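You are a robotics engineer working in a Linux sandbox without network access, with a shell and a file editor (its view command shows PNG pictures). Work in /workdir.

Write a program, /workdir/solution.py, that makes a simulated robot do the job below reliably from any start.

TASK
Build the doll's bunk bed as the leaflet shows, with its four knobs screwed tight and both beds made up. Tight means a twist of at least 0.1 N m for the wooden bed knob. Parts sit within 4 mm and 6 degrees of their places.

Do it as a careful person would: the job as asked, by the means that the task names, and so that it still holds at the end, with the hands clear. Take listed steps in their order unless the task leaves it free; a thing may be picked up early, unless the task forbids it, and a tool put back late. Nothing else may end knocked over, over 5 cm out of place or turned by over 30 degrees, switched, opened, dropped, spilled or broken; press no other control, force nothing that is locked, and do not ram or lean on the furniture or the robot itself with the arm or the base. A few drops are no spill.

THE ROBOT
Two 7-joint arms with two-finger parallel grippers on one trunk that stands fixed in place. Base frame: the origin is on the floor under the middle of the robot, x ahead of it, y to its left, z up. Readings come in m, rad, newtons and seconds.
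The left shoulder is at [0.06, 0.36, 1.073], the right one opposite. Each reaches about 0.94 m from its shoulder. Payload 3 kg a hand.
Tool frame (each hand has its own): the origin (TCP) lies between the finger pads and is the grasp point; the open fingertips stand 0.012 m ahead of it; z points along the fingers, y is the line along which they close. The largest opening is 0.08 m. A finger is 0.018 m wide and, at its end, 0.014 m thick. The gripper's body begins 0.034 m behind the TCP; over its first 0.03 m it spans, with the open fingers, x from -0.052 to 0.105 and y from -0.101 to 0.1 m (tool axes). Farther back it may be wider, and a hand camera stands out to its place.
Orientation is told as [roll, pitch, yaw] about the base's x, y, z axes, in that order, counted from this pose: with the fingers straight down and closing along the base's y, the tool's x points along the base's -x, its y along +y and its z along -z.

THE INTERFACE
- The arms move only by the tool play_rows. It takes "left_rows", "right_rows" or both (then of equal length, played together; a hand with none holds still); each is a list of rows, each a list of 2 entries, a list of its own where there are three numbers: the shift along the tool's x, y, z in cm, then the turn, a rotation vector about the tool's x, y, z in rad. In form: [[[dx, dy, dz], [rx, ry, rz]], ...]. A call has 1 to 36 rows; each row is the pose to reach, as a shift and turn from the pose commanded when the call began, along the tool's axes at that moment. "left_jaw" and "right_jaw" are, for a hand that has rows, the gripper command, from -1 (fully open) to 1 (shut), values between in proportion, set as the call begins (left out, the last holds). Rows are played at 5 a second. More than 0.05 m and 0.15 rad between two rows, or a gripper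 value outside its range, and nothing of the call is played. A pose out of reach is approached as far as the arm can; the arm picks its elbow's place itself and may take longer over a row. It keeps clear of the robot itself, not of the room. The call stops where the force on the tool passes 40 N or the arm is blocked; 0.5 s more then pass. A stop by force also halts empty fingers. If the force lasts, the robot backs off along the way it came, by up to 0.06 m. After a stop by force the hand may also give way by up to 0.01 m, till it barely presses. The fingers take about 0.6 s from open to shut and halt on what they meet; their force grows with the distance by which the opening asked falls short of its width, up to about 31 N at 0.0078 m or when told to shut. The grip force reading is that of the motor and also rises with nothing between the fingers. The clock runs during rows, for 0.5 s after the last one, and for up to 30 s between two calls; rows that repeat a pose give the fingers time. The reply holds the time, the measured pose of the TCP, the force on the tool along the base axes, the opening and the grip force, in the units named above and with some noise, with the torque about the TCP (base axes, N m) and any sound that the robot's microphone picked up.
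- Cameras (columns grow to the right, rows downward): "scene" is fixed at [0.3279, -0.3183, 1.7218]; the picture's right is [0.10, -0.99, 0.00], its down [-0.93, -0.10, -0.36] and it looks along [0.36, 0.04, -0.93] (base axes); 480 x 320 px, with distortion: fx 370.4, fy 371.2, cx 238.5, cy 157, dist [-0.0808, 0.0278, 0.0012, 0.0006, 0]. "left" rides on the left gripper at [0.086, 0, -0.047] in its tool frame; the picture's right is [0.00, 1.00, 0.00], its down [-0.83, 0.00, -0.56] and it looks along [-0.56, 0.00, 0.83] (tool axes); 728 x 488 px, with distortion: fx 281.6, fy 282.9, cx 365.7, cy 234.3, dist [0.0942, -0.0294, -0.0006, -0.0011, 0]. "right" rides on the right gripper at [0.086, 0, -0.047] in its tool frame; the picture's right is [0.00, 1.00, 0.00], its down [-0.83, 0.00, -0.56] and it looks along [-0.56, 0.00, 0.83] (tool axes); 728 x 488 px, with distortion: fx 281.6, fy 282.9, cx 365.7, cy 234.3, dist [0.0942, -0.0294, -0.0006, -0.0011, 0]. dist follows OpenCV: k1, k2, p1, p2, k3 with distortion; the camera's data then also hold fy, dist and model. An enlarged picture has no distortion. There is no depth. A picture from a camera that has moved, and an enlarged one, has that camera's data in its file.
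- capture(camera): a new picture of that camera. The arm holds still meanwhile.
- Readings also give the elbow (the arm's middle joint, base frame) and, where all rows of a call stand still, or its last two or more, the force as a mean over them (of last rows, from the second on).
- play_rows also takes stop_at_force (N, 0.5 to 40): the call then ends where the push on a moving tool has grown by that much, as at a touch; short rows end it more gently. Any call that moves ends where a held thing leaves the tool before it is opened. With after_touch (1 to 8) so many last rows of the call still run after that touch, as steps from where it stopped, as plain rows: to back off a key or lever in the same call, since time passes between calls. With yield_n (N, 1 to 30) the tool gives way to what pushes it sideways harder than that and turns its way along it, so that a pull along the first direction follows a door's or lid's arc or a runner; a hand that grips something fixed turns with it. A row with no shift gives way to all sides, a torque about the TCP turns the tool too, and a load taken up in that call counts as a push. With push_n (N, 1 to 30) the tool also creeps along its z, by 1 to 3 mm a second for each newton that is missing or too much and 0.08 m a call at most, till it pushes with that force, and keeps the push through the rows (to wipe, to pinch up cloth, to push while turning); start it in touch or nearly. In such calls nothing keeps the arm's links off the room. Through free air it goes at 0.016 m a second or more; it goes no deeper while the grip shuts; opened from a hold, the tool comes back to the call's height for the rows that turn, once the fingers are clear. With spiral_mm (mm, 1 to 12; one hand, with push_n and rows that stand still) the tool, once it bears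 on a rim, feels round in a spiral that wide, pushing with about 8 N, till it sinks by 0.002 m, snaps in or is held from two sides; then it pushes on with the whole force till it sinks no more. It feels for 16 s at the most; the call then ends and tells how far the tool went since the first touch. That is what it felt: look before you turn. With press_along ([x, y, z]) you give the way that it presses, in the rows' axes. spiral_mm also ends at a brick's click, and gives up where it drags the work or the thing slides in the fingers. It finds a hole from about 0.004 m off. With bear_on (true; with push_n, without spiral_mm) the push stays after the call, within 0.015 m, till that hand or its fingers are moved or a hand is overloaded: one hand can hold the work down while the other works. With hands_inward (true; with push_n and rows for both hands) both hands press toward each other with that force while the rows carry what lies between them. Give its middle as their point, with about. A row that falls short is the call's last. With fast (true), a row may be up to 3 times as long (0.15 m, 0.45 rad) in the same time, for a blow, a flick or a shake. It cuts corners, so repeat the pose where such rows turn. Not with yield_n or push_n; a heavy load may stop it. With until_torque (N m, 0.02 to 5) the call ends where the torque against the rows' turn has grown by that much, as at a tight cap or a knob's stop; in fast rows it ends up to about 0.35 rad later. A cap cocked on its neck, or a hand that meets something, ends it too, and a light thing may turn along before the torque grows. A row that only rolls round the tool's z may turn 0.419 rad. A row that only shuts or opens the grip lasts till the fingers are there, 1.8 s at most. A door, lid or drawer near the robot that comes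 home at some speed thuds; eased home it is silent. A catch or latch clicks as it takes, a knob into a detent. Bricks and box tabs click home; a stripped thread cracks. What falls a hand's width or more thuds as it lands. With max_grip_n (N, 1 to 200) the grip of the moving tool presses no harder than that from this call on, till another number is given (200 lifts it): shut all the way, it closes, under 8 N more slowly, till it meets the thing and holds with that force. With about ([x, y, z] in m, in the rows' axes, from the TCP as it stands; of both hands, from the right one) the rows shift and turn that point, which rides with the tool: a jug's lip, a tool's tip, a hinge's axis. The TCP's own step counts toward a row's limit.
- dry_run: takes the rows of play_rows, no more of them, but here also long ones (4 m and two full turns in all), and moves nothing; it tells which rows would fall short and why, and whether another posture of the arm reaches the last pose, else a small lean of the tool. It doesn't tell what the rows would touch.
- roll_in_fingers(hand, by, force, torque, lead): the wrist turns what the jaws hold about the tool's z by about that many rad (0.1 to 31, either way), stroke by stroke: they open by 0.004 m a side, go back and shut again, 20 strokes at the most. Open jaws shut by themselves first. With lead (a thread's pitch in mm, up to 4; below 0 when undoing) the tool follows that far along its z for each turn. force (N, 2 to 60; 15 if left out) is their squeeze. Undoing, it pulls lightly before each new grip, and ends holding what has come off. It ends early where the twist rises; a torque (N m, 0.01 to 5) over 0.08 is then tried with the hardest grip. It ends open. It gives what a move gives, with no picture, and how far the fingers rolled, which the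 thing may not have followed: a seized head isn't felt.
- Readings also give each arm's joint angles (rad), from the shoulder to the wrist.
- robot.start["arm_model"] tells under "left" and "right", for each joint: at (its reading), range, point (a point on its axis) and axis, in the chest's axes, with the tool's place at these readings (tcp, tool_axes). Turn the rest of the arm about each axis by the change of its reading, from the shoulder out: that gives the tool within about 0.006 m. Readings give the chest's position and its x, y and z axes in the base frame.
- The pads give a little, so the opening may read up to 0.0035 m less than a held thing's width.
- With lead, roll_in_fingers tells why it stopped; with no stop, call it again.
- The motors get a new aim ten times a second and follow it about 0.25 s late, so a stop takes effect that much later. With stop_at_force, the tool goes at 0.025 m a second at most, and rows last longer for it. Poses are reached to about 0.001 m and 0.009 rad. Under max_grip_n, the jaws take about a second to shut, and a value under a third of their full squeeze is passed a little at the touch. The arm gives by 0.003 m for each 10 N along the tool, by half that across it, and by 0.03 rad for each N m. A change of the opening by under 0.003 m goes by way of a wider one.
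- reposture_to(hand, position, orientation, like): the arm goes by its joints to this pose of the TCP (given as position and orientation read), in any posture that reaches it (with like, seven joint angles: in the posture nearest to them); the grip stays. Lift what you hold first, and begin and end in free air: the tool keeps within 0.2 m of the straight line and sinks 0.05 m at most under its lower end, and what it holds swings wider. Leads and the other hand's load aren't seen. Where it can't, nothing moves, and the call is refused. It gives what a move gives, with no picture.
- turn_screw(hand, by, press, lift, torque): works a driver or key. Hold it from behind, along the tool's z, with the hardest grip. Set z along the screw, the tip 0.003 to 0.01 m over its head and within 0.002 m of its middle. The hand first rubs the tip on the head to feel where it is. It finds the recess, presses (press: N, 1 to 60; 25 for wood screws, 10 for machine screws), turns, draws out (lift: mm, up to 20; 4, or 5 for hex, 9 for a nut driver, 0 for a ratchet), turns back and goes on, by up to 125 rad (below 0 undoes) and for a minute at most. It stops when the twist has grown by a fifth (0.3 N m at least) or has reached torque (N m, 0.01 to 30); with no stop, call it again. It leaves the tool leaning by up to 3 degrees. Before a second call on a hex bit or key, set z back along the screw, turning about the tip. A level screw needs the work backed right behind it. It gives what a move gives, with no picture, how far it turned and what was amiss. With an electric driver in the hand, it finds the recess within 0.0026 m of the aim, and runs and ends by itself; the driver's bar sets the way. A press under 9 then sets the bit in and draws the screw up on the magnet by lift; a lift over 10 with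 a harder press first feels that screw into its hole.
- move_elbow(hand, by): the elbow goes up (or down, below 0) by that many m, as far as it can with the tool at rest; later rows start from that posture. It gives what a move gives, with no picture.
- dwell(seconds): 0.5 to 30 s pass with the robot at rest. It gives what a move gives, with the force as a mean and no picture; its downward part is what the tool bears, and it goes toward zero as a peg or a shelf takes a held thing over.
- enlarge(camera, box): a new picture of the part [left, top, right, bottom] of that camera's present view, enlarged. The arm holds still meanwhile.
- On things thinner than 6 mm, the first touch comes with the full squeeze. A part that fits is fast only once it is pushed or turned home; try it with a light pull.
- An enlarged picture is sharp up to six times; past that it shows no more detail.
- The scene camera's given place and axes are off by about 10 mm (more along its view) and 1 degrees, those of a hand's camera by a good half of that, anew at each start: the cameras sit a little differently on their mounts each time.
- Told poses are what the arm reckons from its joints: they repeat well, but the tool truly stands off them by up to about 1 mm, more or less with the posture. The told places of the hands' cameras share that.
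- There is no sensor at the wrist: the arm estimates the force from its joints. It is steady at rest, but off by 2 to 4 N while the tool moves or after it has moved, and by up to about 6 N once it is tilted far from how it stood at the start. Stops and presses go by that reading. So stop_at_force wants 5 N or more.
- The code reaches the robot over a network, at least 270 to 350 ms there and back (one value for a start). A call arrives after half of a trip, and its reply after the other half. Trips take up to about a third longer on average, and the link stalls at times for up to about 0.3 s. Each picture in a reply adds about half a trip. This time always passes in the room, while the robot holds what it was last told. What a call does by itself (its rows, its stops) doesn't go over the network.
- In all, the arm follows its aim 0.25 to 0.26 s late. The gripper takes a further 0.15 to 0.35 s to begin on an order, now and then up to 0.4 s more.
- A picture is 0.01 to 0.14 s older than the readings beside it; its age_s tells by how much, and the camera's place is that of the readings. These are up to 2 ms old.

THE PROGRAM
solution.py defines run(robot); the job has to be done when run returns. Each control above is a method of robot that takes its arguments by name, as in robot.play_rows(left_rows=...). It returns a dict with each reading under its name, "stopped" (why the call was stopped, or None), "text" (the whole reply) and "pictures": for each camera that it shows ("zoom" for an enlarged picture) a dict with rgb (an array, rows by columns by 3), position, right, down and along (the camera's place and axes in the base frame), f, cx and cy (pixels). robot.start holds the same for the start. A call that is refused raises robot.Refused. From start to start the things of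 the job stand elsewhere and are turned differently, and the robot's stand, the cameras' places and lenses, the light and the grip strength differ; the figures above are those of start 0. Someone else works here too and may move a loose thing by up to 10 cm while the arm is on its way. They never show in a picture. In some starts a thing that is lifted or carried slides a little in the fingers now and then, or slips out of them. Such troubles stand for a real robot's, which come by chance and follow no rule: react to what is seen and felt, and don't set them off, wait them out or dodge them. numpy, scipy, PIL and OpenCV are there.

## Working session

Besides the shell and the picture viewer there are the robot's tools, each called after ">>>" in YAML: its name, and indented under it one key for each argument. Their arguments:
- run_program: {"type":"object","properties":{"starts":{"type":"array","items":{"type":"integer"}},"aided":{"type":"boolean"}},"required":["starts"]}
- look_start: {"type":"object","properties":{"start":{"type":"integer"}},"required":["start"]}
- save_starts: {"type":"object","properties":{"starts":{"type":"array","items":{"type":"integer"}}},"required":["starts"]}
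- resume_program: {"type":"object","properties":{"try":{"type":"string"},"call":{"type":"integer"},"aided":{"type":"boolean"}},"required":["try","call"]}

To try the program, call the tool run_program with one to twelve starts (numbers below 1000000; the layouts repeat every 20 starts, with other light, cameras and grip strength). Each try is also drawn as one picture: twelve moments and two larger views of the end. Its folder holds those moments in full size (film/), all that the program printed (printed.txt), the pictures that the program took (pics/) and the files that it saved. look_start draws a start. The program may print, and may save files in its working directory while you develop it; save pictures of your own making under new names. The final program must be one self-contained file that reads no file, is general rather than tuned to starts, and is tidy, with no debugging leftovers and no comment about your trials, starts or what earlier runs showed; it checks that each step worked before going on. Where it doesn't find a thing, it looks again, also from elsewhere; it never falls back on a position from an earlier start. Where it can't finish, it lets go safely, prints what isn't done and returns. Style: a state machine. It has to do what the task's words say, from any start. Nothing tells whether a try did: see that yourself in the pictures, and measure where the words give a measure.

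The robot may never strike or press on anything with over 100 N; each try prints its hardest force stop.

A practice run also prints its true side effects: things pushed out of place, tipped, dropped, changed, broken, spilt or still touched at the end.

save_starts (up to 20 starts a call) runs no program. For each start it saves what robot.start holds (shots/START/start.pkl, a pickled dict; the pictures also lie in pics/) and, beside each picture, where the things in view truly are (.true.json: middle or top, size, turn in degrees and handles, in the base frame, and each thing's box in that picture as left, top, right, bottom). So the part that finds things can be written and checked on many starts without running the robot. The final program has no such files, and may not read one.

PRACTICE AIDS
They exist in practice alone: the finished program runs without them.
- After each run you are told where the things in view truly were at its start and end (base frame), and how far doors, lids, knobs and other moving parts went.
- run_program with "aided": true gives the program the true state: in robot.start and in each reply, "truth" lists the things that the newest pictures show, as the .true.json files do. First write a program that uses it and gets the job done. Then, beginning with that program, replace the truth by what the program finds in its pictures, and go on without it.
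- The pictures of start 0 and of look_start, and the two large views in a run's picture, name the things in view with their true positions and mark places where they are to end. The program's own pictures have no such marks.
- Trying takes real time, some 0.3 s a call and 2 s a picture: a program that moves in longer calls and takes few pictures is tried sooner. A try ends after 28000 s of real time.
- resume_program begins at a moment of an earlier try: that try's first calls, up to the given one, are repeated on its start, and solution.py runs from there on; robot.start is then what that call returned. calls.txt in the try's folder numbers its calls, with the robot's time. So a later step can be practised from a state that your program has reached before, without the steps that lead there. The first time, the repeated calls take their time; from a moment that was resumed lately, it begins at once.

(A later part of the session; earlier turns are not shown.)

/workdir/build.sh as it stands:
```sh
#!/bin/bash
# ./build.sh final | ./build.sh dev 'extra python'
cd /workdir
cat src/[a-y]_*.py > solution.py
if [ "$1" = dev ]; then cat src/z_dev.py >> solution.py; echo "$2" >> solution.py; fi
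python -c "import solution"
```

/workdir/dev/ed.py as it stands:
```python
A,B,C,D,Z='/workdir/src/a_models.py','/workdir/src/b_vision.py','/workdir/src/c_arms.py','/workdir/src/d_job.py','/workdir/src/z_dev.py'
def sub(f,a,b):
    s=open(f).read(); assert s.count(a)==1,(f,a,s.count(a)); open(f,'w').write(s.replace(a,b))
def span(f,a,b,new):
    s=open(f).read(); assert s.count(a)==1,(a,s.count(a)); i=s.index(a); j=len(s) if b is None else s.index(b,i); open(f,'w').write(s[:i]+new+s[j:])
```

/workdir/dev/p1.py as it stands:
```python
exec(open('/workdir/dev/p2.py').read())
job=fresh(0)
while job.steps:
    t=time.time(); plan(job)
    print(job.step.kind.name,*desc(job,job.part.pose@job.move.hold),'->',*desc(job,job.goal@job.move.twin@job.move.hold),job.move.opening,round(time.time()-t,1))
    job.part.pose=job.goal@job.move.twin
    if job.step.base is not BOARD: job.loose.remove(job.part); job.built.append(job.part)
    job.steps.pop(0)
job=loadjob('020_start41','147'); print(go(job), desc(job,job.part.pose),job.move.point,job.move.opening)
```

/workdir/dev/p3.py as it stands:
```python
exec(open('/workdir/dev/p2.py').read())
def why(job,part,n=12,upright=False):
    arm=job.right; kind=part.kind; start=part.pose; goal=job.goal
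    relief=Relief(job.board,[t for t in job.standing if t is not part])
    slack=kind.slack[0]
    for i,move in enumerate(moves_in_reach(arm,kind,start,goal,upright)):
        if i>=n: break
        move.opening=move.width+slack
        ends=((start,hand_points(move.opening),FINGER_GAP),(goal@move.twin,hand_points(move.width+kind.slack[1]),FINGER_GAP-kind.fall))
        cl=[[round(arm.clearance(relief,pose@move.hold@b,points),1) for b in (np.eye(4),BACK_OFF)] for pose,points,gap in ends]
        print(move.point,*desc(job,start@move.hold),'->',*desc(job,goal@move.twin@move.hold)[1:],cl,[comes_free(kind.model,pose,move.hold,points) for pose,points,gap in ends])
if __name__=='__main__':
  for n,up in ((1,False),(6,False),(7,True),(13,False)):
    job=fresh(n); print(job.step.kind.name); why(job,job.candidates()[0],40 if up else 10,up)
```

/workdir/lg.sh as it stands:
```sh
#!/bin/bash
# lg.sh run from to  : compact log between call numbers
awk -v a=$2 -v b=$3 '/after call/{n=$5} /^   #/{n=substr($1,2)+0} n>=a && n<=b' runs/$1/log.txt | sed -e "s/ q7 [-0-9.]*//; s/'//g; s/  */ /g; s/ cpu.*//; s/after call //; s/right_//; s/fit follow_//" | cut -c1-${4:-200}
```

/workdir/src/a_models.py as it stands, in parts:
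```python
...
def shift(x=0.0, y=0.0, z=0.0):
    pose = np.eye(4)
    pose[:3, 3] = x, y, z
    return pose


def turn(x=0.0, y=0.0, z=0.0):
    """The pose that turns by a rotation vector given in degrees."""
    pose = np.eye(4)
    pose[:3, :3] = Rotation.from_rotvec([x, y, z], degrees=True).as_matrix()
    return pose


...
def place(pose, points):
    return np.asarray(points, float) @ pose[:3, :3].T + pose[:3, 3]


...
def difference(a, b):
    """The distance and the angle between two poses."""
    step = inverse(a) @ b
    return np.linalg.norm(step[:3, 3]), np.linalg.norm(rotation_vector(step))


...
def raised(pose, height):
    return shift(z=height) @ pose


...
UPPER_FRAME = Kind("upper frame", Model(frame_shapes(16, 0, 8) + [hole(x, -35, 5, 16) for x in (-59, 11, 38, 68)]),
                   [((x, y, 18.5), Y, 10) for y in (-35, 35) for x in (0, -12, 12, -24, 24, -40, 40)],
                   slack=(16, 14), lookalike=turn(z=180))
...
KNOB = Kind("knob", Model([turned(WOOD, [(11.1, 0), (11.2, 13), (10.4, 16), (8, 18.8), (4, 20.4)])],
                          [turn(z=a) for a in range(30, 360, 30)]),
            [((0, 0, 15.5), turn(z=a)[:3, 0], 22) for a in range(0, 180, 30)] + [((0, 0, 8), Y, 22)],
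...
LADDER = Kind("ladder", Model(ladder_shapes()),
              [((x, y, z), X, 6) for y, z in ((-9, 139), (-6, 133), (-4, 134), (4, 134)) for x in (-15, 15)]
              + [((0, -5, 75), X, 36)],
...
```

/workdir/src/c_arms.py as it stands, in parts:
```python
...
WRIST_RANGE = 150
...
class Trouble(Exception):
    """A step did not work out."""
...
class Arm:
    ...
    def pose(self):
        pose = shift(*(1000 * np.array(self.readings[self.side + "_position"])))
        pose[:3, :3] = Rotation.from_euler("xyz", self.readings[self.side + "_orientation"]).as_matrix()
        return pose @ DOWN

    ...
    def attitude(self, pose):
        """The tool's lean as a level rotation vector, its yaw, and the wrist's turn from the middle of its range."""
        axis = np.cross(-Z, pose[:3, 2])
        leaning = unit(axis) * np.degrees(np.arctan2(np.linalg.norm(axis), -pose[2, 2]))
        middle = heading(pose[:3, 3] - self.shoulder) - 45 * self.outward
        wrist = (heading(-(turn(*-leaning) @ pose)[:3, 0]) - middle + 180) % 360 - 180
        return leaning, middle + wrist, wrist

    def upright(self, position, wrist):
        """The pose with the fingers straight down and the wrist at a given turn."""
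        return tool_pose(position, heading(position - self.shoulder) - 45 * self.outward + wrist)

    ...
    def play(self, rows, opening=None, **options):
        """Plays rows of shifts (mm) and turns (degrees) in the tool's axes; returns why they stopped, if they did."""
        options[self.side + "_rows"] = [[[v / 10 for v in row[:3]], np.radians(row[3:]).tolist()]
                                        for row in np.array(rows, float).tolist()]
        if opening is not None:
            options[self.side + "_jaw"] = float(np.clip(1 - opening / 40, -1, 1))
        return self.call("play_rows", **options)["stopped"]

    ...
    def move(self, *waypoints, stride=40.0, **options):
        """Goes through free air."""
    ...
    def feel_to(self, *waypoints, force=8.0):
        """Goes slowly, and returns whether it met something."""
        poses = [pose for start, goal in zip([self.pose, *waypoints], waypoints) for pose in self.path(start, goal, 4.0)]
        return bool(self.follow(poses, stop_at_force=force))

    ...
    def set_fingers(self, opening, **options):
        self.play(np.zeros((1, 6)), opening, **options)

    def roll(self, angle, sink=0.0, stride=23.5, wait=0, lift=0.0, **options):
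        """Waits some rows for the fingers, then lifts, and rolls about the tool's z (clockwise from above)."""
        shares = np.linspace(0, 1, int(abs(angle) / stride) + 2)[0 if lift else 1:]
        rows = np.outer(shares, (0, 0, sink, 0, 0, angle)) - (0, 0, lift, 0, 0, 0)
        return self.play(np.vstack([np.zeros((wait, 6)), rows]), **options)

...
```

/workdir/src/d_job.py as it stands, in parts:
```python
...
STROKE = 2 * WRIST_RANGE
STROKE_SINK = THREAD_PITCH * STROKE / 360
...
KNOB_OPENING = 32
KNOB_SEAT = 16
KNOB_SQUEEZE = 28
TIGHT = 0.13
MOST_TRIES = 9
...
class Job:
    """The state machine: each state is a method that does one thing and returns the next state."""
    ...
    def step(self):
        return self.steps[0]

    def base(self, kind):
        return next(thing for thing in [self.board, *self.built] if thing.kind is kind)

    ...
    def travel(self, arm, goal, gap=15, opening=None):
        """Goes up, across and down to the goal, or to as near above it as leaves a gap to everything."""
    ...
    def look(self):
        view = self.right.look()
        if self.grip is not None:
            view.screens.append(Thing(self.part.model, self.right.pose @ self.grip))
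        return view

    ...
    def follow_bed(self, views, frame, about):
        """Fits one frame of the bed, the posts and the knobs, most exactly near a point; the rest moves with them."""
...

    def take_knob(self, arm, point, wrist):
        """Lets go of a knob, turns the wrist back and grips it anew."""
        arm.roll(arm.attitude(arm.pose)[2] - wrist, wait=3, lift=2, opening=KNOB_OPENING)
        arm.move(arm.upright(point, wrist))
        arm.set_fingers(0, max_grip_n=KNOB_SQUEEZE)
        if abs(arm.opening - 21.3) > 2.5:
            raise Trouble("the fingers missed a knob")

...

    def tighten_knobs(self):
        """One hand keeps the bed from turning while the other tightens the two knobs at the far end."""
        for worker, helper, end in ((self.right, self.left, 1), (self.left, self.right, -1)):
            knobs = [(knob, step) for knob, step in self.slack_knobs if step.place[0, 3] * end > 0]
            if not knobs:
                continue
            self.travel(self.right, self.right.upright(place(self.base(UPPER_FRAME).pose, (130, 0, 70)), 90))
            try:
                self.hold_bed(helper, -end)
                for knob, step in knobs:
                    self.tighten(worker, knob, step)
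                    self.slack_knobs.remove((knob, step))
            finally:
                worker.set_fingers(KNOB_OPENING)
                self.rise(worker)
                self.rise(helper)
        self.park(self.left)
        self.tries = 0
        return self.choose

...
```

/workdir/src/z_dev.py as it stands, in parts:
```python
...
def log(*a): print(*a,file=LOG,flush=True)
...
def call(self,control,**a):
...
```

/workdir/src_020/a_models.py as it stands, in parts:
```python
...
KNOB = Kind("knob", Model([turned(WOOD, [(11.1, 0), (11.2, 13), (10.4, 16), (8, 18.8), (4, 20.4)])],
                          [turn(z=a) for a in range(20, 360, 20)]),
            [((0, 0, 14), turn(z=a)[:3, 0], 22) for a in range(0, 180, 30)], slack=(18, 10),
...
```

```bash
cd /workdir; cat > /tmp/e.py <<'EOF'
exec(open('/workdir/dev/ed.py').read())
sub(A,"[turn(z=a) for a in range(30, 360, 30)]","[turn(z=a) for a in range(20, 360, 20)]")
sub(A,"[((x, y, 18.5), Y, 10)","[((x, y, 19), Y, 10)")
sub(A,"((-9, 139), (-6, 133)","((-10.5, 141.5), (-6, 133)")
span(D,"    def take_knob(","    def tighten_knobs(",'''    def take_knob(self, arm, point, wrist, squeeze):
        """Lets go of a knob, turns the wrist back and grips it anew."""
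        arm.roll(arm.attitude(arm.pose)[2] - wrist, wait=3, lift=2, opening=KNOB_OPENING)
        arm.move(arm.upright(point, wrist))
        arm.set_fingers(0, max_grip_n=squeeze)
        if abs(arm.opening - 21.3) > 2.5:
            raise Trouble("the fingers missed a knob")

    def is_tight(self, arm, point):
        self.take_knob(arm, point, 0, FIRM_SQUEEZE)
        reply = arm.call("roll_in_fingers", hand=arm.side, by=1.0, force=FIRM_SQUEEZE, torque=TIGHT)
        return "rose to the torque" in (reply["stopped"] or "")

    def tighten(self, arm, knob, step):
        """Screws a knob down till the lightly shut fingers slip, and then tight.

        On its way down it drags its post round as far as the socket lets it. So it is backed off once, which drags
        the post the other way; the post is set square, and pressed down while the knob is tightened.
        """
        frame = self.base(UPPER_FRAME)
        over_seat = *step.place[:2, 3], KNOB_SEAT + 17.5
        self.travel(arm, arm.upright(place(frame.pose, over_seat), WRIST_RANGE), 10, KNOB_OPENING + 6)
        if arm is self.right:
            self.follow_bed([self.look()], frame, place(frame.pose, over_seat))
        point = place(frame.pose, over_seat)
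        grip = arm.upright(point, WRIST_RANGE)
        arm.move(raised(grip, arm.pose[2, 3] - grip[2, 3] - 4))
        if arm.feel_to(grip) and difference(arm.pose, grip)[0] > 3:
            raise Trouble("the fingers met something over a knob")
        for strokes in (4, 2, 2):
            for _ in range(strokes):
                self.take_knob(arm, point, WRIST_RANGE, LIGHT_SQUEEZE)
                arm.roll(STROKE, STROKE_SINK)
            self.take_knob(arm, point, 30, FIRM_SQUEEZE)
            arm.roll(-BACK_TURN, stride=8)
            arm.roll(POST_PLAY, stride=2.1)
            arm.play([(0, 0, 4, 0, 0, 0)])
            arm.roll(BACK_TURN + 30, stride=8)
            if self.is_tight(arm, point):
                knob.pose = frame.pose @ shift(*step.place[:2, 3], KNOB_SEAT)
                return
        raise Trouble("a knob does not get tight")

''')
sub(D,"KNOB_SQUEEZE = 28\n","LIGHT_SQUEEZE, FIRM_SQUEEZE = 8, 28\nBACK_TURN = 50\nPOST_PLAY = 5.5\n")
EOF
python /tmp/e.py; grep -n KNOB_SQUEEZE src/*.py; python dev/p1.py
cat > dev/x1.py <<'EOF'
RESUME="/workdir/runs/020_start47/s215_tighten_knobs.pkl"
STOP=lambda job,name: job.tries>=5 or job.right.readings["t"]>1700
_tk=Job.take_knob; DEV['k']=0
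def take_knob(self,arm,point,wrist,squeeze):
    if DEV['k']==0:
        DEV['k']=1
        for press in (0,2,4,6):
            log('PRESS TEST',press)
            _tk(self,arm,point,60,28); arm.roll(-20,stride=5); arm.roll(5.5,stride=2.1); arm.play([(0,0,press,0,0,0)]); arm.roll(60,stride=8)
    _tk(self,arm,point,wrist,squeeze)
Job.take_knob=take_knob
_ti=Job.tighten; BT=[50,40,70,50]
def tighten(self,*a):
    global BACK_TURN
    BACK_TURN=BT.pop(0) if BT else 50; log('KNOB back',BACK_TURN); return _ti(self,*a)
Job.tighten=tighten
EOF
./build.sh dev "$(cat dev/x1.py)"; sed -n 212,218p runs/020_start47/calls.txt | cut -c1-150; cat dev/mock.py | head -50
```

```text
mattress [225. -15.  20.] yaw 180 lean 0 wr 93 -> [ 0. 30. 41.] yaw 180 lean 0 wr 75 78 0.5
blue pillow [352.  -15.   16.1] yaw 180 lean 24 wr 98 -> [-58.   30.   59.1] yaw 180 lean 24 wr 71 64 0.2
post [-160.  115.   87.] yaw 90 lean 0 wr -31 -> [ 89.  68. 110.] yaw 90 lean 0 wr -10 34 0.3
post [-220.  115.   87.] yaw 90 lean 0 wr -36 -> [-89.  68. 110.] yaw 90 lean 0 wr -23 34 0.3
post [-280.  115.   87.] yaw 90 lean 0 wr -42 -> [ 89.  -8. 110.] yaw 90 lean 0 wr -6 34 0.3
post [-340.  115.   87.] yaw 90 lean 0 wr -47 -> [-89.  -8. 110.] yaw 90 lean 0 wr -21 34 0.3
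upper frame [236.  60.  19.] yaw 180 lean 6 wr 89 -> [-24.  -5. 134.] yaw 180 lean 6 wr 75 26 0.6
knob [-160.    45.    20.5] yaw 30 lean 12 wr -89 -> [218.   44.   20.5] yaw 50 lean 12 wr -41 40 4.0
knob [218.   44.   15.5] yaw 140 lean 0 wr 49 -> [-89.   -8.  153.5] yaw 260 lean 0 wr 149 40 0.1
knob [-220.    45.    15.5] yaw 180 lean 0 wr 55 -> [-89.   68.  153.5] yaw 260 lean 0 wr 147 40 0.1
knob [-280.    45.    15.5] yaw 180 lean 0 wr 49 -> [ 89.   -8.  153.5] yaw 240 lean 0 wr 144 40 0.1
knob [-340.    45.    15.5] yaw 270 lean 0 wr 133 -> [ 89.   68.  153.5] yaw 250 lean 0 wr 150 40 0.1
mattress [ 225.  -110.    20.1] yaw 180 lean 0 wr 98 -> [ -0.   30.  140.1] yaw 180 lean 0 wr 75 78 0.5
purple pillow [ 352. -110.   15.] yaw 90 lean 0 wr 14 -> [-58.  30. 157.] yaw 90 lean 0 wr -19 48 0.2
ladder [-325.   -95.5  141.5] yaw 90 lean 0 wr -46 -> [ 38.  -20.5 141.5] yaw 90 lean 0 wr -9 15 0.2
guard rail [-175.  -80.   39.] yaw 180 lean 0 wr 63 -> [-24.  -5. 158.] yaw 180 lean 0 wr 75 23 0.2
12>12 (1s) (array([  1.3,  29.4, 114.8]), 'yaw', 180, 'lean', 0, 'wr', 75) [-12. -35.  19.] 16
212 527.0 s play_rows
213 528.5 s play_rows
214 530.3 s play_rows
215 530.6 s capture
216 536.0 s play_rows
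217 539.4 s play_rows
218 544.5 s play_rows
exec(open('/workdir/dev/t.py').read())
class Mock:
    class Refused(Exception): pass
    def __init__(s,job): s.job=job; s.r=job.right.readings; s.n=0; s.width=21.3
    def setpose(s,side,p):
        s.r[side+'_position']=list(p[:3,3]/1000); s.r[side+'_orientation']=list(Rotation.from_matrix((p@inverse(DOWN))[:3,:3]).as_euler('xyz'))
    def play_rows(s,**k):
        side='left' if 'left_rows' in k else 'right'; arm=getattr(s.job,side); rows=k[side+'_rows']; assert 1<=len(rows)<=36,len(rows)
        prev=np.eye(4)
        for i,(d,r) in enumerate(rows):
            p=shift(*(10*np.array(d)))@turn(*np.degrees(r)); st=inverse(prev)@p; rv=np.radians(rotation_vector(st)); dist=np.linalg.norm(st[:3,3])
            lim=0.419 if np.linalg.norm(rv[:2])<1e-3 and dist<0.2 else 0.15
            if dist>50 or np.linalg.norm(rv)>lim: print('   !!! ROW',i,dist,rv)
            prev=p
        stopped=None; end=arm.pose@prev
        if k.get('stop_at_force')==6.0: stopped='force'; end=raised(end,6)
        s.setpose(side,end)
        if side+'_jaw' in k:
            w=(1-k[side+'_jaw'])*40; s.r[side+'_gripper_width']=(s.width if w==0 and len(rows)<2 else w)/1000; s.r[side+'_finger_force']=20. if w==0 else 0
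        return {**s.r,'stopped':stopped,'text':''}
    def roll_in_fingers(s,**k): return {**s.r,'stopped':'the twist rose to the torque','text':''}
if __name__=='__main__':
    job=loadjob('019_start26','222_tighten'); m=Mock(job); job.left.robot=job.right.robot=m
    job.look=lambda:None; job.follow_bed=lambda *a:1
    print(job.tighten_knobs()); LOG.close(); print(''.join(l[:120]+'\n' for l in open('/tmp/log.txt').read().split('\n')[:42]))
```

>>> resume_program:
  try: "020_start47"
  call: 215
  aided: true

```text
start 47: the program ran to its end; ended at 1121 s after 257 calls; force stops 0; side effects: none; picture: runs/021_start47/film.png
truly, at the start (base frame, m): upper bunk frame middle [0.898, -0.34, 0.737], turned -45.0 degrees; bed post middle [0.488, 0.099, 0.788], turned -45.0 degrees; bed post middle [0.53, 0.056, 0.788], turned -45.0 degrees; bed post middle [0.573, 0.014, 0.788], turned -45.0 degrees; bed post middle [0.615, -0.028, 0.788], turned -45.0 degrees; doll mattress middle [0.795, -0.393, 0.74], turned -45.0 degrees; blue doll pillow middle [0.885, -0.482, 0.737], turned -45.0 degrees; doll mattress middle [0.728, -0.46, 0.74], turned -45.0 degrees; purple doll pillow middle [0.818, -0.55, 0.737], turned -45.0 degrees; guard rail middle [0.467, -0.156, 0.749], turned -45.0 degrees; bunk ladder middle [0.368, -0.064, 0.798], turned -45.0 degrees; wooden bed knob middle [0.438, 0.049, 0.739], turned -45.0 degrees; wooden bed knob middle [0.481, 0.007, 0.739], turned -45.0 degrees; wooden bed knob middle [0.523, -0.035, 0.739], turned -45.0 degrees; wooden bed knob middle [0.566, -0.078, 0.739], turned -45.0 degrees; green project board middle [0.647, -0.223, 0.738], turned -45.0 degrees
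truly, at the end (base frame, m): upper bunk frame middle [0.668, -0.203, 0.852], turned -48.0 degrees; bed post middle [0.58, -0.163, 0.811], turned -49.0 degrees; bed post middle [0.7, -0.294, 0.811], turned -52.0 degrees; bed post middle [0.636, -0.111, 0.811], turned -53.0 degrees; bed post middle [0.756, -0.243, 0.811], turned -53.0 degrees; doll mattress middle [0.668, -0.203, 0.761], turned -47.0 degrees; blue doll pillow middle [0.629, -0.162, 0.78], turned -46.0 degrees; doll mattress middle [0.668, -0.203, 0.86], turned -48.0 degrees; purple doll pillow middle [0.628, -0.16, 0.879], turned -48.0 degrees; guard rail middle [0.627, -0.208, 0.869], turned -48.0 degrees; bunk ladder middle [0.675, -0.268, 0.798], turned -48.0 degrees; wooden bed knob middle [0.7, -0.294, 0.87], turned -25.0 degrees; wooden bed knob middle [0.636, -0.111, 0.87], turned -85.0 degrees; wooden bed knob middle [0.58, -0.163, 0.87], turned -29.0 degrees; wooden bed knob middle [0.756, -0.243, 0.87], turned -19.0 degrees
seat: the guard rail does not go in
The bunk bed is built.
t 1121.0 calls 472 cpu 22
```

```bash
cd /workdir; cat > dev/tw2.py <<'EOF'
import sys,re
for l in open(f'/workdir/runs/{sys.argv[1]}/log.txt'):
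    if l.startswith(('PRESS','KNOB')): print('\n'+l.strip(),end=': ')
    m=re.match(r"\s+#(\d+) t=\S+ (\w) (\S+) (\{.*?\}) \[\s*(\S+)\s+(\S+)\s+(\S+?)\s*\] wr (\S+) .* w (\S+) g (\S+) F \[.*?, .*?, (\S+)\] Tz (\S+) post/knob (\S+) fr (\S+)",l)
    if m and (float(m[10])>3 and float(m[9])>10 or m[3]=='roll_in_fingers'):
        print(f"[{m[3][:4]} wr{m[8]} z{m[7]} g{float(m[10]):.0f} F{m[11]} {m[13]}{'!' if 'rose' in l else ''}]" if 'max_grip' not in m[4] else '|',end=' ')
EOF
python dev/tw2.py 021_start47; echo; n=$(grep -n "guard rail/1" runs/021_start47/log.txt | head -1 | cut -d: -f1); grep "ladder/2" runs/021_start47/log.txt | head -1;  ./lg.sh 021_start47 420 480 220
```

```text
KNOB back 50: 
PRESS TEST 0: | [5 wr80 z148.2 g22 F1.5 5/35] [3 wr75 z148.3 g22 F0.1 0/29] [1 wr75 z148.3 g22 F-0.1 0/29] [8 wr15 z148.2 g22 F0.9 -5/-31] 
PRESS TEST 2: | [5 wr80 z147.8 g22 F1.2 5/-10] [3 wr75 z147.8 g22 F1.1 0/-15] [1 wr74 z147.7 g22 F4.4 0/-15] [8 wr14 z147.6 g22 F4.2 -2/-76] 
PRESS TEST 4: | [5 wr80 z148.7 g22 F2.3 5/-56] [3 wr74 z148.8 g22 F2.4 3/-61] [1 wr74 z148.6 g22 F7.5 3/-62] [8 wr14 z148.3 g22 F7.9 1/-122] 
PRESS TEST 6: | [5 wr79 z147.1 g22 F1.1 5/-103] [3 wr74 z147. g22 F0.1 0/-108] [1 wr74 z147. g22 F10.2 0/-108] [8 wr14 z146.6 g22 F8.1 -1/-169] | [13 wr-150 z147.7 g6 F0.7 -5/-110] | [13 wr-150 z147. g7 F0.9 -6/40] | [13 wr-151 z147.8 g8 F2.1 -6/32] | [13 wr-150 z147.3 g6 F1.2 -5/29] | [7 wr80 z148.3 g22 F1.5 -4/65] [3 wr74 z148. g22 F1.4 -5/59] [1 wr74 z147.8 g22 F8.0 -5/59] [11 wr-6 z146.3 g22 F4.5 -5/25] | [roll wr-8 z148.1 g0 F0.0 -4/23!] 
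KNOB back 40: | [13 wr-150 z147.7 g6 F0.5 -5/155] | [13 wr-150 z148.3 g7 F0.5 -5/-144] | [13 wr-151 z148.1 g8 F2.3 -6/43] | [13 wr-150 z147.7 g7 F0.1 -6/36] | [6 wr70 z148.3 g22 F0.6 -5/60] [3 wr64 z148.4 g22 F0.8 -5/54] [1 wr64 z148.1 g22 F7.8 -5/54] [9 wr-6 z145.7 g22 F5.2 -6/30] | [roll wr-7 z147.4 g0 F0.3 -6/28!] 
KNOB back 70: | [13 wr-150 z147.7 g7 F0.2 -5/76] | [13 wr-150 z148.4 g6 F0.0 -5/141] | [13 wr-151 z149. g7 F0.3 -6/27] | [13 wr-150 z148.2 g6 F1.1 -6/19] | [9 wr100 z148.7 g22 F0.6 4/79] [3 wr94 z148.7 g22 F1.3 -1/74] [1 wr94 z148.7 g22 F7.6 -1/74] [13 wr-5 z146.1 g22 F4.3 -1/21] | [roll wr-6 z148. g0 F1.0 -1/19!] 
KNOB back 50: | [13 wr-150 z148.2 g7 F-0.1 -5/99] | [13 wr-150 z147.5 g7 F0.5 -5/160] | [13 wr-150 z147.6 g6 F1.2 -6/-23] | [13 wr-151 z147.5 g7 F-0.8 -6/-36] | [7 wr80 z148.5 g22 F0.9 -3/12] [3 wr74 z148.3 g22 F0.8 -5/6] [1 wr74 z148.1 g22 F6.3 -5/6] [11 wr-6 z146.1 g22 F4.0 -5/-35] | [roll wr-23 z149. g0 F1.5 -5/-38!] 
== choose after call 416 step ladder/2 cpu 10
 #420 t=1020.5 r 8 {stop_at_force: 8.0} [-325.6 -96.4 141.1] wr -47 w 16.0 g 0.2 F [-0.9, -1.9, 0.0] Tz 0.28 
 #421 t=1022.0 r 1 {max_grip_n: 200, jaw: 1.0} [-325.6 -96.4 141.2] wr -47 w 5.6 g 22.2 F [-1.0, -1.4, 0.3] Tz 0.27 
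 #422 t=1023.6 r 4 {} [-324.7 -96.4 171. ] wr -47 w 5.6 g 21.8 F [-0.8, -0.8, -0.5] Tz 0.17 
== carry 422 step ladder/2
 #423 t=1027.3 r 14 {} [ 33.7 -59.1 155.4] wr -10 w 5.6 g 21.4 F [-1.2, -2.2, 1.8] Tz 0.15 
== align 423 step ladder/2
 TRUE held bunk ladder off in tool [-0.9 -0.7 0.4] tilt 0 yaw -47.0
 held ladder v[424] sup 0.94 [ 48.9 -49.6 13.4 -0. 0. -3.1] slid [0.3 0.2 0.5] [ 0.1 0. -0. ]
 bed upper frame v[424] sup 0.97 [ 0.2 28.2 115.3 0. 0. -3.1] moved [-0.6 0.2 0.5 0. 0. -0.1]
 #425 t=1029.7 r 3 {} [ 35.5 -24.3 155.4] wr -12 w 5.6 g 22.0 F [-1.7, -1.9, -0.1] Tz 0.26 
 TRUE held bunk ladder off in tool [-1.4 -1.1 -1.1] tilt 0 yaw -47.0
 held ladder v[426] sup 0.96 [ 50.8 -15.1 13. -0.2 -0.1 -3. ] slid [-0.3 0.2 0.3] [ 0.1 -0. -0.1]
== seat 426 step ladder/2
 #427 t=1032.0 r 5 {stop_at_force: 6} [ 35.4 -25. 149.6] wr -12 w 5.6 g 22.2 F [-1.2, -1.5, -0.1] Tz 0.11 stopped in row 4 (right hand): the force on the tool changed by as much as was asked; the commanded pose now lies 
 #428 t=1034.9 r 10 {push_n: 9} [ 36.3 -23.2 140.9] wr -12 w 5.6 g 22.2 F [-1.8, -0.2, 8.6] Tz 0.16 
== release 428 step ladder/2
 #429 t=1036.8 r 1 {jaw: 0.65} [ 36.5 -23.3 140.9] wr -12 w 14.4 g 0.1 F [-1.0, -1.1, 0.1] Tz 0.2 
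 #430 t=1038.7 r 5 {} [ 35.7 -24.4 175.5] wr -12 w 14.4 g 0.1 F [-2.2, -1.8, 0.5] Tz 0.17 
 #431 t=1039.7 r 1 {} [ 36.2 -23.3 180. ] wr -12 w 14.4 g 0.1 F [-1.9, 0.0, 0.5] Tz 0.05 
== check 431 step ladder/2
 bed upper frame v[432] sup 0.97 [ 0.4 28.8 115.2 0. 0. -2.8] moved [0.1 0.6 0.4 0. 0. 0.3]
 fit sits_right ladder v[432] sup 0.96 [ 51.3 -13.6 0.6 -0. 0.1 -3.2] moved [-0.1 0.2 0.5 -0. 0.1 -0.4]
== choose 432 step guard rail/1
== approach 432 step guard rail/1
 #433 t=1045.0 r 16 {jaw: 0.43} [-175.5 -79.9 79.3] wr 63 w 22.4 g 0.1 F [-1.4, -2.6, 0.3] Tz 0.18 
 part guard rail v[434] sup 0.70 [-174.1 -80.2 1.8 0. 0. 180. ] moved [-1.6 -0.3 0. 0. 0. 0.1]
== grasp 434 step guard rail/1
 #435 t=1046.7 r 1 {} [-174.1 -79.6 69.6] wr 63 w 22.4 g 0.1 F [-0.6, -1.5, 1.4] Tz 0.17 
 #436 t=1049.4 r 9 {stop_at_force: 8.0} [-173.5 -80.5 38.7] wr 64 w 22.4 g 0.1 F [-1.4, -0.9, 1.3] Tz 0.07 
 #437 t=1050.8 r 1 {max_grip_n: 200, jaw: 1.0} [-173.6 -80.4 39. ] wr 64 w 6.2 g 22.1 F [-1.2, -1.1, 1.6] Tz 0.07 
 #438 t=1052.4 r 4 {} [-173.9 -80.6 68.6] wr 64 w 6.2 g 22.7 F [-1.3, -1.1, -1.7] Tz 0.17 
== carry 438 step guard rail/1
 #439 t=1055.3 r 10 {} [-25.9 -40.3 174. ] wr 74 w 6.4 g 22.3 F [-2.3, -1.2, 0.2] Tz 0.16 
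== align 439 step guard rail/1
 TRUE held guard rail off in tool [-0.1 -0.2 -0.7] tilt 2 yaw -48.0
 held guard rail v[440] sup 0.92 [-26.7 -40.2 136.8 0.4 -0.5 177.3] slid [-0.3 0.1 -0.1] [ 0. -0.2 -0.1]
 bed upper frame v[440] sup 0.96 [ 1. 29.3 114.8 0. 0. -2.8] moved [0.6 0.6 0. 0. 0. 0. ]
 #441 t=1058.7 r 3 {} [-24.7 -4.7 173.8] wr 72 w 6.4 g 21.4 F [-1.4, -1.5, 0.5] Tz 0.19 
 TRUE held guard rail off in tool [ 0.4 -0.2 0.1] tilt 1 yaw -48.0
 held guard rail v[442] sup 0.92 [-25.6 -4.8 132.5 14.8 -0.1 176.8] slid [ 2.9 -0.1 4.5] [ 0. -9.5 -0.2]
 #443 t=1061.7 r 2 {} [-30. -4.1 178.3] wr 72 w 6.4 g 22.3 F [-0.7, -1.6, 0.2] Tz 0.21 
 TRUE held guard rail off in tool [-2.6 -0.4 -4.6] tilt 10 yaw -48.0
 held guard rail v[444] sup 0.94 [-23.8 -4.5 137.4 -0.5 -0. 177.4] slid [-0. 0.1 -0. ] [ 0. 0.1 -0.3]
== seat 444 step guard rail/1
 #445 t=1064.2 r 7 {stop_at_force: 6} [-31.2 -3.3 173.2] wr 72 w 6.4 g 22.6 F [-1.7, -0.6, 1.1] Tz 0.24 stopped in row 5 (right hand): the force on the tool changed by as much as was asked; the commanded pose now lies on
 #446 t=1067.1 r 10 {push_n: 9} [-30.7 -3.3 172.7] wr 72 w 6.4 g 21.7 F [-1.3, -3.5, 10.9] Tz 0.22 
 #447 t=1071.6 r 10 {push_n: 9, spiral_mm: 2.5} [-25.8 -4.9 166.9] wr 71 w 6.4 g 21.3 F [-0.8, -1.9, 1.8] Tz 0.14 stopped in row 10 (right hand): it sank and bears again, or is held from two sides; the commanded pose is 
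TROUBLE the guard rail does not go in
== recover 447 step guard rail/1
 #448 t=1073.9 r 6 {} [-26.2 -4.5 223.7] wr 71 w 6.4 g 22.0 F [-0.9, -2.1, -0.4] Tz 0.09 
 #449 t=1078.0 r 16 {} [-230.4 -10.9 302.3] wr -35 w 6.4 g 22.0 F [-0.9, -2.0, -1.2] Tz 0.2 
 TRUE held guard rail off in tool [-4.8 -0.3 -5.9] tilt 6 yaw -135.0
 #451 t=1081.0 r 8 {} [ -0.2 -12.4 301.1] wr -13 w 6.4 g 22.4 F [-0.5, -2.0, -1.3] Tz 0.18 
 TRUE held guard rail off in tool [-5.5 0. -6.3] tilt 5 yaw -135.0
 #453 t=1083.7 r 7 {} [189.2 -12.4 301.9] wr 0 w 6.4 g 21.8 F [0.7, -1.2, -1.0] Tz 0.21 
 TRUE held guard rail off in tool [-5.5 -0. -6.5] tilt 5 yaw -135.0
 bed lower frame v[450, 452, 454] sup 0.94 [ 0.2 28.7 0. 0. 0. -2.6] moved [-0.7 -0.7 0.3 0. 0. 0.2]
== carry 454 step guard rail/1
 #455 t=1088.9 r 16 {} [-31.9 -39.7 178.2] wr 73 w 6.4 g 21.8 F [-1.3, -2.5, 1.1] Tz 0.27 
== align 455 step guard rail/1
 TRUE held guard rail off in tool [-5.4 0.2 -5.2] tilt 1 yaw -48.0
 held guard rail v[456] sup 0.96 [-31.2 -40.1 141. -0.8 0.1 177.1] slid [-4.7 0.3 -4.5] [-0.1 0.5 0.3]
 bed upper frame v[456] sup 0.96 [ 0.9 29.4 114.7 0. 0. -2.8] moved [ 0.7 0.7 -0.1 0. 0. -0.2]
 #457 t=1092.3 r 3 {} [-26.2 -4. 177. ] wr 72 w 6.4 g 21.6 F [-2.3, -2.6, 1.0] Tz 0.29 
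 #458 t=1093.3 r 1 {stop_at_force: 8.0} [-24.3 -4.1 173.5] wr 72 w 6.4 g 22.4 F [-1.5, -1.8, 0.9] Tz 0.33 
 TRUE held guard rail off in tool [-0.2 1. -1.3] tilt 1 yaw -48.0
 held guard rail v[459] sup 0.88 [-24.4 -4.6 136.3 0. -0.5 176.7] slid [-0.4 0.3 -0.1] [-0.1 -0.1 0.3]
== seat 459 step guard rail/1
 #460 t=1097.1 r 7 {stop_at_force: 6} [-24.4 -3.6 166.4] wr 72 w 6.4 g 21.7 F [-1.4, -1.3, 0.6] Tz 0.14 stopped in row 6 (right hand): the force on the tool changed by as much as was asked; the commanded pose now lies on
 #461 t=1099.9 r 10 {push_n: 9} [-24.7 -3.6 157.8] wr 72 w 6.4 g 21.6 F [-5.3, -3.8, 10.4] Tz 0.23 
== release 461 step guard rail/1
 #462 t=1101.8 r 1 {jaw: 0.6} [-24.7 -3.7 157.8] wr 72 w 15.6 g 0.1 F [-1.4, -1.7, 0.5] Tz 0.22 
 #463 t=1103.7 r 5 {} [-24.3 -4.4 191.5] wr 72 w 15.6 g 0.0 F [0.6, -1.5, 0.1] Tz 0.0 
 #464 t=1104.7 r 1 {} [-25.1 -3.2 196.1] wr 72 w 15.6 g 0.1 F [0.4, -1.6, -0.5] Tz 0.11 
== check 464 step guard rail/1
 bed upper frame v[465] sup 0.81 [ 1.1 28.3 114.6 0. 0. -2.9] moved [ 0.2 -1.1 -0.2 0. 0. -0.2]
 fit sits_right guard rail v[465] sup 0.95 [-24.8 -4.8 121.5 0.1 0.6 177.2] moved [ 0.1 -0.6 0.9 0.4 -0. 0.1]
== choose 465 step None/0
== inspect 465 step None/0
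 #466 t=1110.5 r 20 {} [-56.4 -29.5 280. ] wr -62 w 15.6 g 0.0 F [-1.7, 0.6, 0.6] Tz 0.21 
 #469 t=1115.1 r 13 {} [ 54. -34.3 280.4] wr 33 w 15.6 g 0.1 F [-0.7, -1.6, 0.5] Tz 0.11 
 bed lower frame v[468, 471] sup 0.97 [ 0.4 29.2 -0.1 0. 0. -2.8] moved [-0.8 0.8 0.2 0. 0. 0.2]
 fit sits_right guard rail v[468, 471] sup 0.94 [-25.3 -4.5 121.4 0.2 0.1 177.1] moved [-0. -0.1 0.5 0.1 -0.2 -0.1]
 fit sits_right ladder v[468, 471] sup 0.95 [ 51.6 -12.1 0.3 0.2 0.1 -3.3] moved [ 0.2 1.2 0.4 0.2 0.1 -0.5]
 fit sits_right purple pillow v[468, 471] sup 0.95 [-58.1 30.5 142.1 -0.1 0.3 177.3] moved [0.5 1.5 0.2 0.2 0. 0. ]
 fit sits_right mattress v[468, 471] sup 0.97 [ -0.5 28.7 119.8 0.2 -0.2 -2.9] moved [-0.8 -0.5 -0.1 0.2 -0.2 -0.1]
== finish 471 step None/0
 #472 t=1121.0 r 14 {} [ -49.3 -371.2 372.5] wr -28 w 15.6 g 0.1 F [-0.5, -0.9, 0.7] Tz 0.19 
```

```bash
cd /workdir; ls runs/021_start47/pics | wc -l; ls runs/020_start47/pics | wc -l; ls runs/020_start47/pics | head -20 | tr '\n' ' '; ls -l --time-style=full-iso runs/021_start47 | awk '{print $7,$9}' | sort | sed -n '1,3p;$p'; ls -l --time-style=full-iso solution.py dev/x1.py dev/p3.py; for r in runs/0*_start*; do echo "$(stat -c %y $r/calls.txt | cut -c12-19) $r $(tail -1 $r/calls.txt)"; done | awk '{split($2,a,"_"); if(a[1]!=p) print; p=a[1]}'
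```

```text
60
150
000_left.json 000_left.png 000_right.json 000_right.png 000_scene.json 000_scene.png 004_right.json 004_right.png 006_right.json 006_right.png 009_right.json 009_right.png 012_right.json 012_right.png 013_zoom.json 013_zoom.png 015_right.json 015_right.png 016_zoom.json 016_zoom.png  
00:00:00.000000000 calls.txt
00:00:00.000000000 film.png
03:22:09.138313777 film
-rw-r--r-- 1 agent agent   991 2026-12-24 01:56:40.143124699 +0000 dev/p3.py
-rw-r--r-- 1 agent agent   695 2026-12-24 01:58:11.390540017 +0000 dev/x1.py
-rw-r--r-- 1 agent agent 85577 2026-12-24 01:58:11.402141872 +0000 solution.py
00:00:00 runs/003_start0 8 10.9 s enlarge
00:00:00 runs/004_start0 54 59.0 s enlarge
00:00:00 runs/005_start0 69 92.5 s enlarge
00:00:00 runs/006_start0 144 211.7 s play_rows
00:00:00 runs/007_start0 179 257.6 s enlarge
00:00:00 runs/008_start0 197 461.5 s enlarge
00:00:00 runs/009_start0 193 532.1 s enlarge
00:00:00 runs/010_start0 284 467.8 s enlarge
00:00:00 runs/011_start0 249 411.2 s capture
00:00:00 runs/012_start1 38 56.2 s capture
00:00:00 runs/013_start0 305 491.8 s capture
00:00:00 runs/014_start0 47 107.6 s capture
00:00:00 runs/015_start3 206 476.9 s play_rows
00:00:00 runs/016_start3 231 539.4 s capture
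00:00:00 runs/017_start3 242 579.1 s play_rows
00:00:00 runs/018_start3 420 1003.3 s play_rows
00:00:00 runs/019_start26 264 646.6 s play_rows
00:00:00 runs/020_start40 482 1161.1 s play_rows
00:00:00 runs/021_start47 472 1121.0 s play_rowsstat: cannot statx 'runs/002_start1/calls.txt': No such file or directory
tail: cannot open 'runs/002_start1/calls.txt' for reading: No such file or directory
```

```bash
cd /workdir; for r in runs/019_start* runs/020_start*; do echo "$(basename $r): $(grep -v '^t \|^The bunk' $r/printed.txt | tr '\n' ';' | cut -c1-230)"; done
```

```text
019_start26: tighten_knobs: play_rows was refused: row 4 steps farther than a row can; nothing moved;tighten_knobs: play_rows was refused: row 4 steps farther than a row can; nothing moved;recover: the left hand did not arrive: it fell short;r
019_start27: carry: the post slipped out of the fingers;tighten_knobs: play_rows was refused: row 4 steps farther than a row can; nothing moved;tighten_knobs: play_rows was refused: row 4 steps farther than a row can; nothing moved;tighten_kno
019_start28: tighten_knobs: play_rows was refused: row 4 steps farther than a row can; nothing moved;tighten_knobs: play_rows was refused: row 4 steps farther than a row can; nothing moved;tighten_knobs: play_rows was refused: row 4 steps fart
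019_start29: tighten_knobs: play_rows was refused: row 4 steps farther than a row can; nothing moved;tighten_knobs: play_rows was refused: row 4 steps farther than a row can; nothing moved;recover: the left hand did not arrive: it fell short;r
019_start30: tighten_knobs: play_rows was refused: row 4 steps farther than a row can; nothing moved;tighten_knobs: play_rows was refused: row 4 steps farther than a row can; nothing moved;recover: the left hand did not arrive: it fell short;r
019_start31: tighten_knobs: play_rows was refused: row 4 steps farther than a row can; nothing moved;tighten_knobs: play_rows was refused: row 4 steps farther than a row can; nothing moved;recover: the left hand did not arrive: it fell short;r
019_start32: tighten_knobs: play_rows was refused: row 4 steps farther than a row can; nothing moved;tighten_knobs: play_rows was refused: row 4 steps farther than a row can; nothing moved;recover: the left hand did not arrive: it fell short;r
019_start33: seat: the mattress does not go in;carry: the right hand did not arrive: stopped in row 2 (right hand): the held thing left the tool; the commanded pose is now the measured one;recover: the upper frame slipped out of the fingers;ap
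019_start34: tighten_knobs: play_rows was refused: row 4 steps farther than a row can; nothing moved;tighten_knobs: play_rows was refused: row 4 steps farther than a row can; nothing moved;recover: the left hand did not arrive: it fell short;r
019_start35: carry: the right hand did not arrive: stopped in row 10 (right hand): the held thing left the tool; the commanded pose is now the measured one;recover: the mattress slipped out of the fingers;seat: the mattress does not go in;seat
019_start38: tighten_knobs: play_rows was refused: row 4 steps farther than a row can; nothing moved;tighten_knobs: play_rows was refused: row 4 steps farther than a row can; nothing moved;recover: the left hand did not arrive: it fell short;r
019_start39: tighten_knobs: play_rows was refused: row 4 steps farther than a row can; nothing moved;tighten_knobs: play_rows was refused: row 4 steps farther than a row can; nothing moved;recover: the left hand did not arrive: it fell short;r
020_start40: approach: the blue pillow is not where it was;grasp: the fingers missed the knob;tighten_knobs: the left hand did not arrive: it fell short;align: the bed is not where it was;
020_start41: approach: the mattress is not where it was;choose: there is no way to take the upper frame;choose: there is no way to take the upper frame;choose: there is no way to take the upper frame;choose: there is no way to take the upper f
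020_start42: carry: the upper frame slipped out of the fingers;recover: the right hand did not arrive: stopped in row 1 (right hand): the held thing left the tool; the commanded pose is now the measured one;check: the knob does not sit right;t
020_start43: tighten_knobs: the left hand did not arrive: it fell short;grasp: the right hand did not arrive: stopped in row 4 (right hand): the held thing left the tool; the commanded pose is now the measured one;align: the bed is not where i
020_start44: tighten_knobs: the left hand did not arrive: it fell short;align: the bed is not where it was;
020_start45: tighten_knobs: the left hand did not arrive: it fell short;align: the bed is not where it was;
020_start46: grasp: the right hand did not arrive: stopped in row 4 (right hand): the held thing left the tool; the commanded pose is now the measured one;align: the bed is not where it was;align: the bed is not where it was;align: the bed is 
020_start47: align: the bed is not where it was;
020_start48: carry: the blue pillow slipped out of the fingers;tighten_knobs: the left hand did not arrive: it fell short;
020_start49: tighten_knobs: the fingers missed a knob;align: the bed is not where it was;
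020_start50: tighten_knobs: the left hand did not arrive: it fell short;align: the bed is not where it was;align: the bed is not where it was;align: the bed is not where it was;align: the bed is not where it was;align: the bed is not where it 
020_start51: tighten_knobs: the left hand did not arrive: it fell short;
```

```bash
cd /workdir; for r in runs/019_start* runs/020_start*; do awk -v r=$(basename $r) '/^==/{st=$0} /left the tool|slipped out/{print r, st; print "     ", substr($0,1,110)}' $r/log.txt | sed 's/ cpu.*//' | head -2; done; grep -B1 -A1 "left hand did not arrive" runs/020_start44/log.txt | cut -c1-250;  grep -B2 "missed a knob" runs/020_start49/log.txt | cut -c1-250; grep -B3 "missed the knob" runs/020_start40/log.txt | cut -c1-250; grep -c "did not arr" runs/021_start47/log.txt
```

```text
019_start27 == carry after call 52 step post/13
      TROUBLE the post slipped out of the fingers
019_start33 == carry after call 125 step upper frame/9
         #126 t=244.9 r 14 {} [237.1  59.8  51.1] wr 89 q7 -2.164 w 0.0 g 24.7 F [0.0, -1.2, 3.5] Tz -0.08 stopped i
019_start35 == carry after call 23 step mattress/15
         #24 t=66.6 r 10 {} [  2.5 -16.6  78.2] wr 78 q7 -1.796 w 41.5 g 0.1 F [-0.4, -1.5, 0.2] Tz 0.04 stopped in 
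020_start42 == carry after call 112 step upper frame/9
      TROUBLE the upper frame slipped out of the fingers
020_start43 == grasp after call 391 step purple pillow/3
         #395 t=1000.2 r 4 {} [ 353.5 -109.2   43.6] wr 14 q7 -1.145 w 15.7 g 0.0 F [-2.3, 0.2, -0.4] Tz -0.13 stopp
020_start46 == grasp after call 370 step mattress/4
         #374 t=984.8 r 4 {} [ 225.8 -109.1   49.5] wr 98 q7 -2.423 w 37.9 g 0.1 F [-1.1, 2.1, -2.5] Tz -0.09 stoppe
020_start48 == carry after call 38 step blue pillow/14
      TROUBLE the blue pillow slipped out of the fingers
020_start49 == tighten_knobs after call 221 step mattress/4
         #329 t=840.3 l 1 {'max_grip_n': 28, 'left_jaw': 1.0} [-92.9   4.4 147.9] wr 150 q7 1.677 w 0.0 g 8.8 F [3.1
   #295 t=770.4 l 1 {} [-125.2   47.3  186. ] wr 85 q7 0.927 w 0.0 g 32.6 F [-2.0, 1.6, 1.6] Tz 0.0  ['left hand out of reach, approached as far as the arm can: row 1 (row 1: the arm would meet the other arm; short by 0.005 m and 0.087 rad)']
TROUBLE the left hand did not arrive: it fell short
== recover after call 295 step mattress/4 cpu 54
   #332 t=845.5 r 5 {} [ 79.8  32.2 182.6] wr 77 q7 -2.215 w 0.8 g 0.1 F [-0.9, 1.0, -0.4] Tz 0.02  ['stops so far: 1, the hardest at 40 N']
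   #333 t=846.5 r 1 {} [ 80.6  32.2 188.6] wr 78 q7 -2.222 w 0.8 g 0.0 F [-0.6, 1.3, -1.6] Tz 0.15  ['stops so far: 1, the hardest at 40 N']
TROUBLE the fingers missed a knob
   #157 t=325.5 r 9 {'stop_at_force': 8} [-279.9   44.2   12.6] wr 49 q7 -1.335 w 40.3 g 0.1 F [-1.9, -0.4, -0.6] Tz 0.39  ['stops so far: 1, the hardest at 40 N']
   #158 t=326.7 r 1 {'max_grip_n': 200, 'right_jaw': 1.0} [-279.8   44.3   12.8] wr 49 q7 -1.342 w 34.7 g 0.2 F [-1.5, 1.2, -1.8] Tz 0.22 stopped in row 1 (right hand): the force on the tool passed its limit at 40 N (the readings are from after the s
   #159 t=327.9 r 1 {'right_jaw': 0.0} [-279.7   44.4   12.5] wr 49 q7 -1.342 w 39.5 g 0.1 F [-0.4, -0.1, -1.2] Tz 0.17  ['stops so far: 2, the hardest at 40 N']
TROUBLE the fingers missed the knob
0
```

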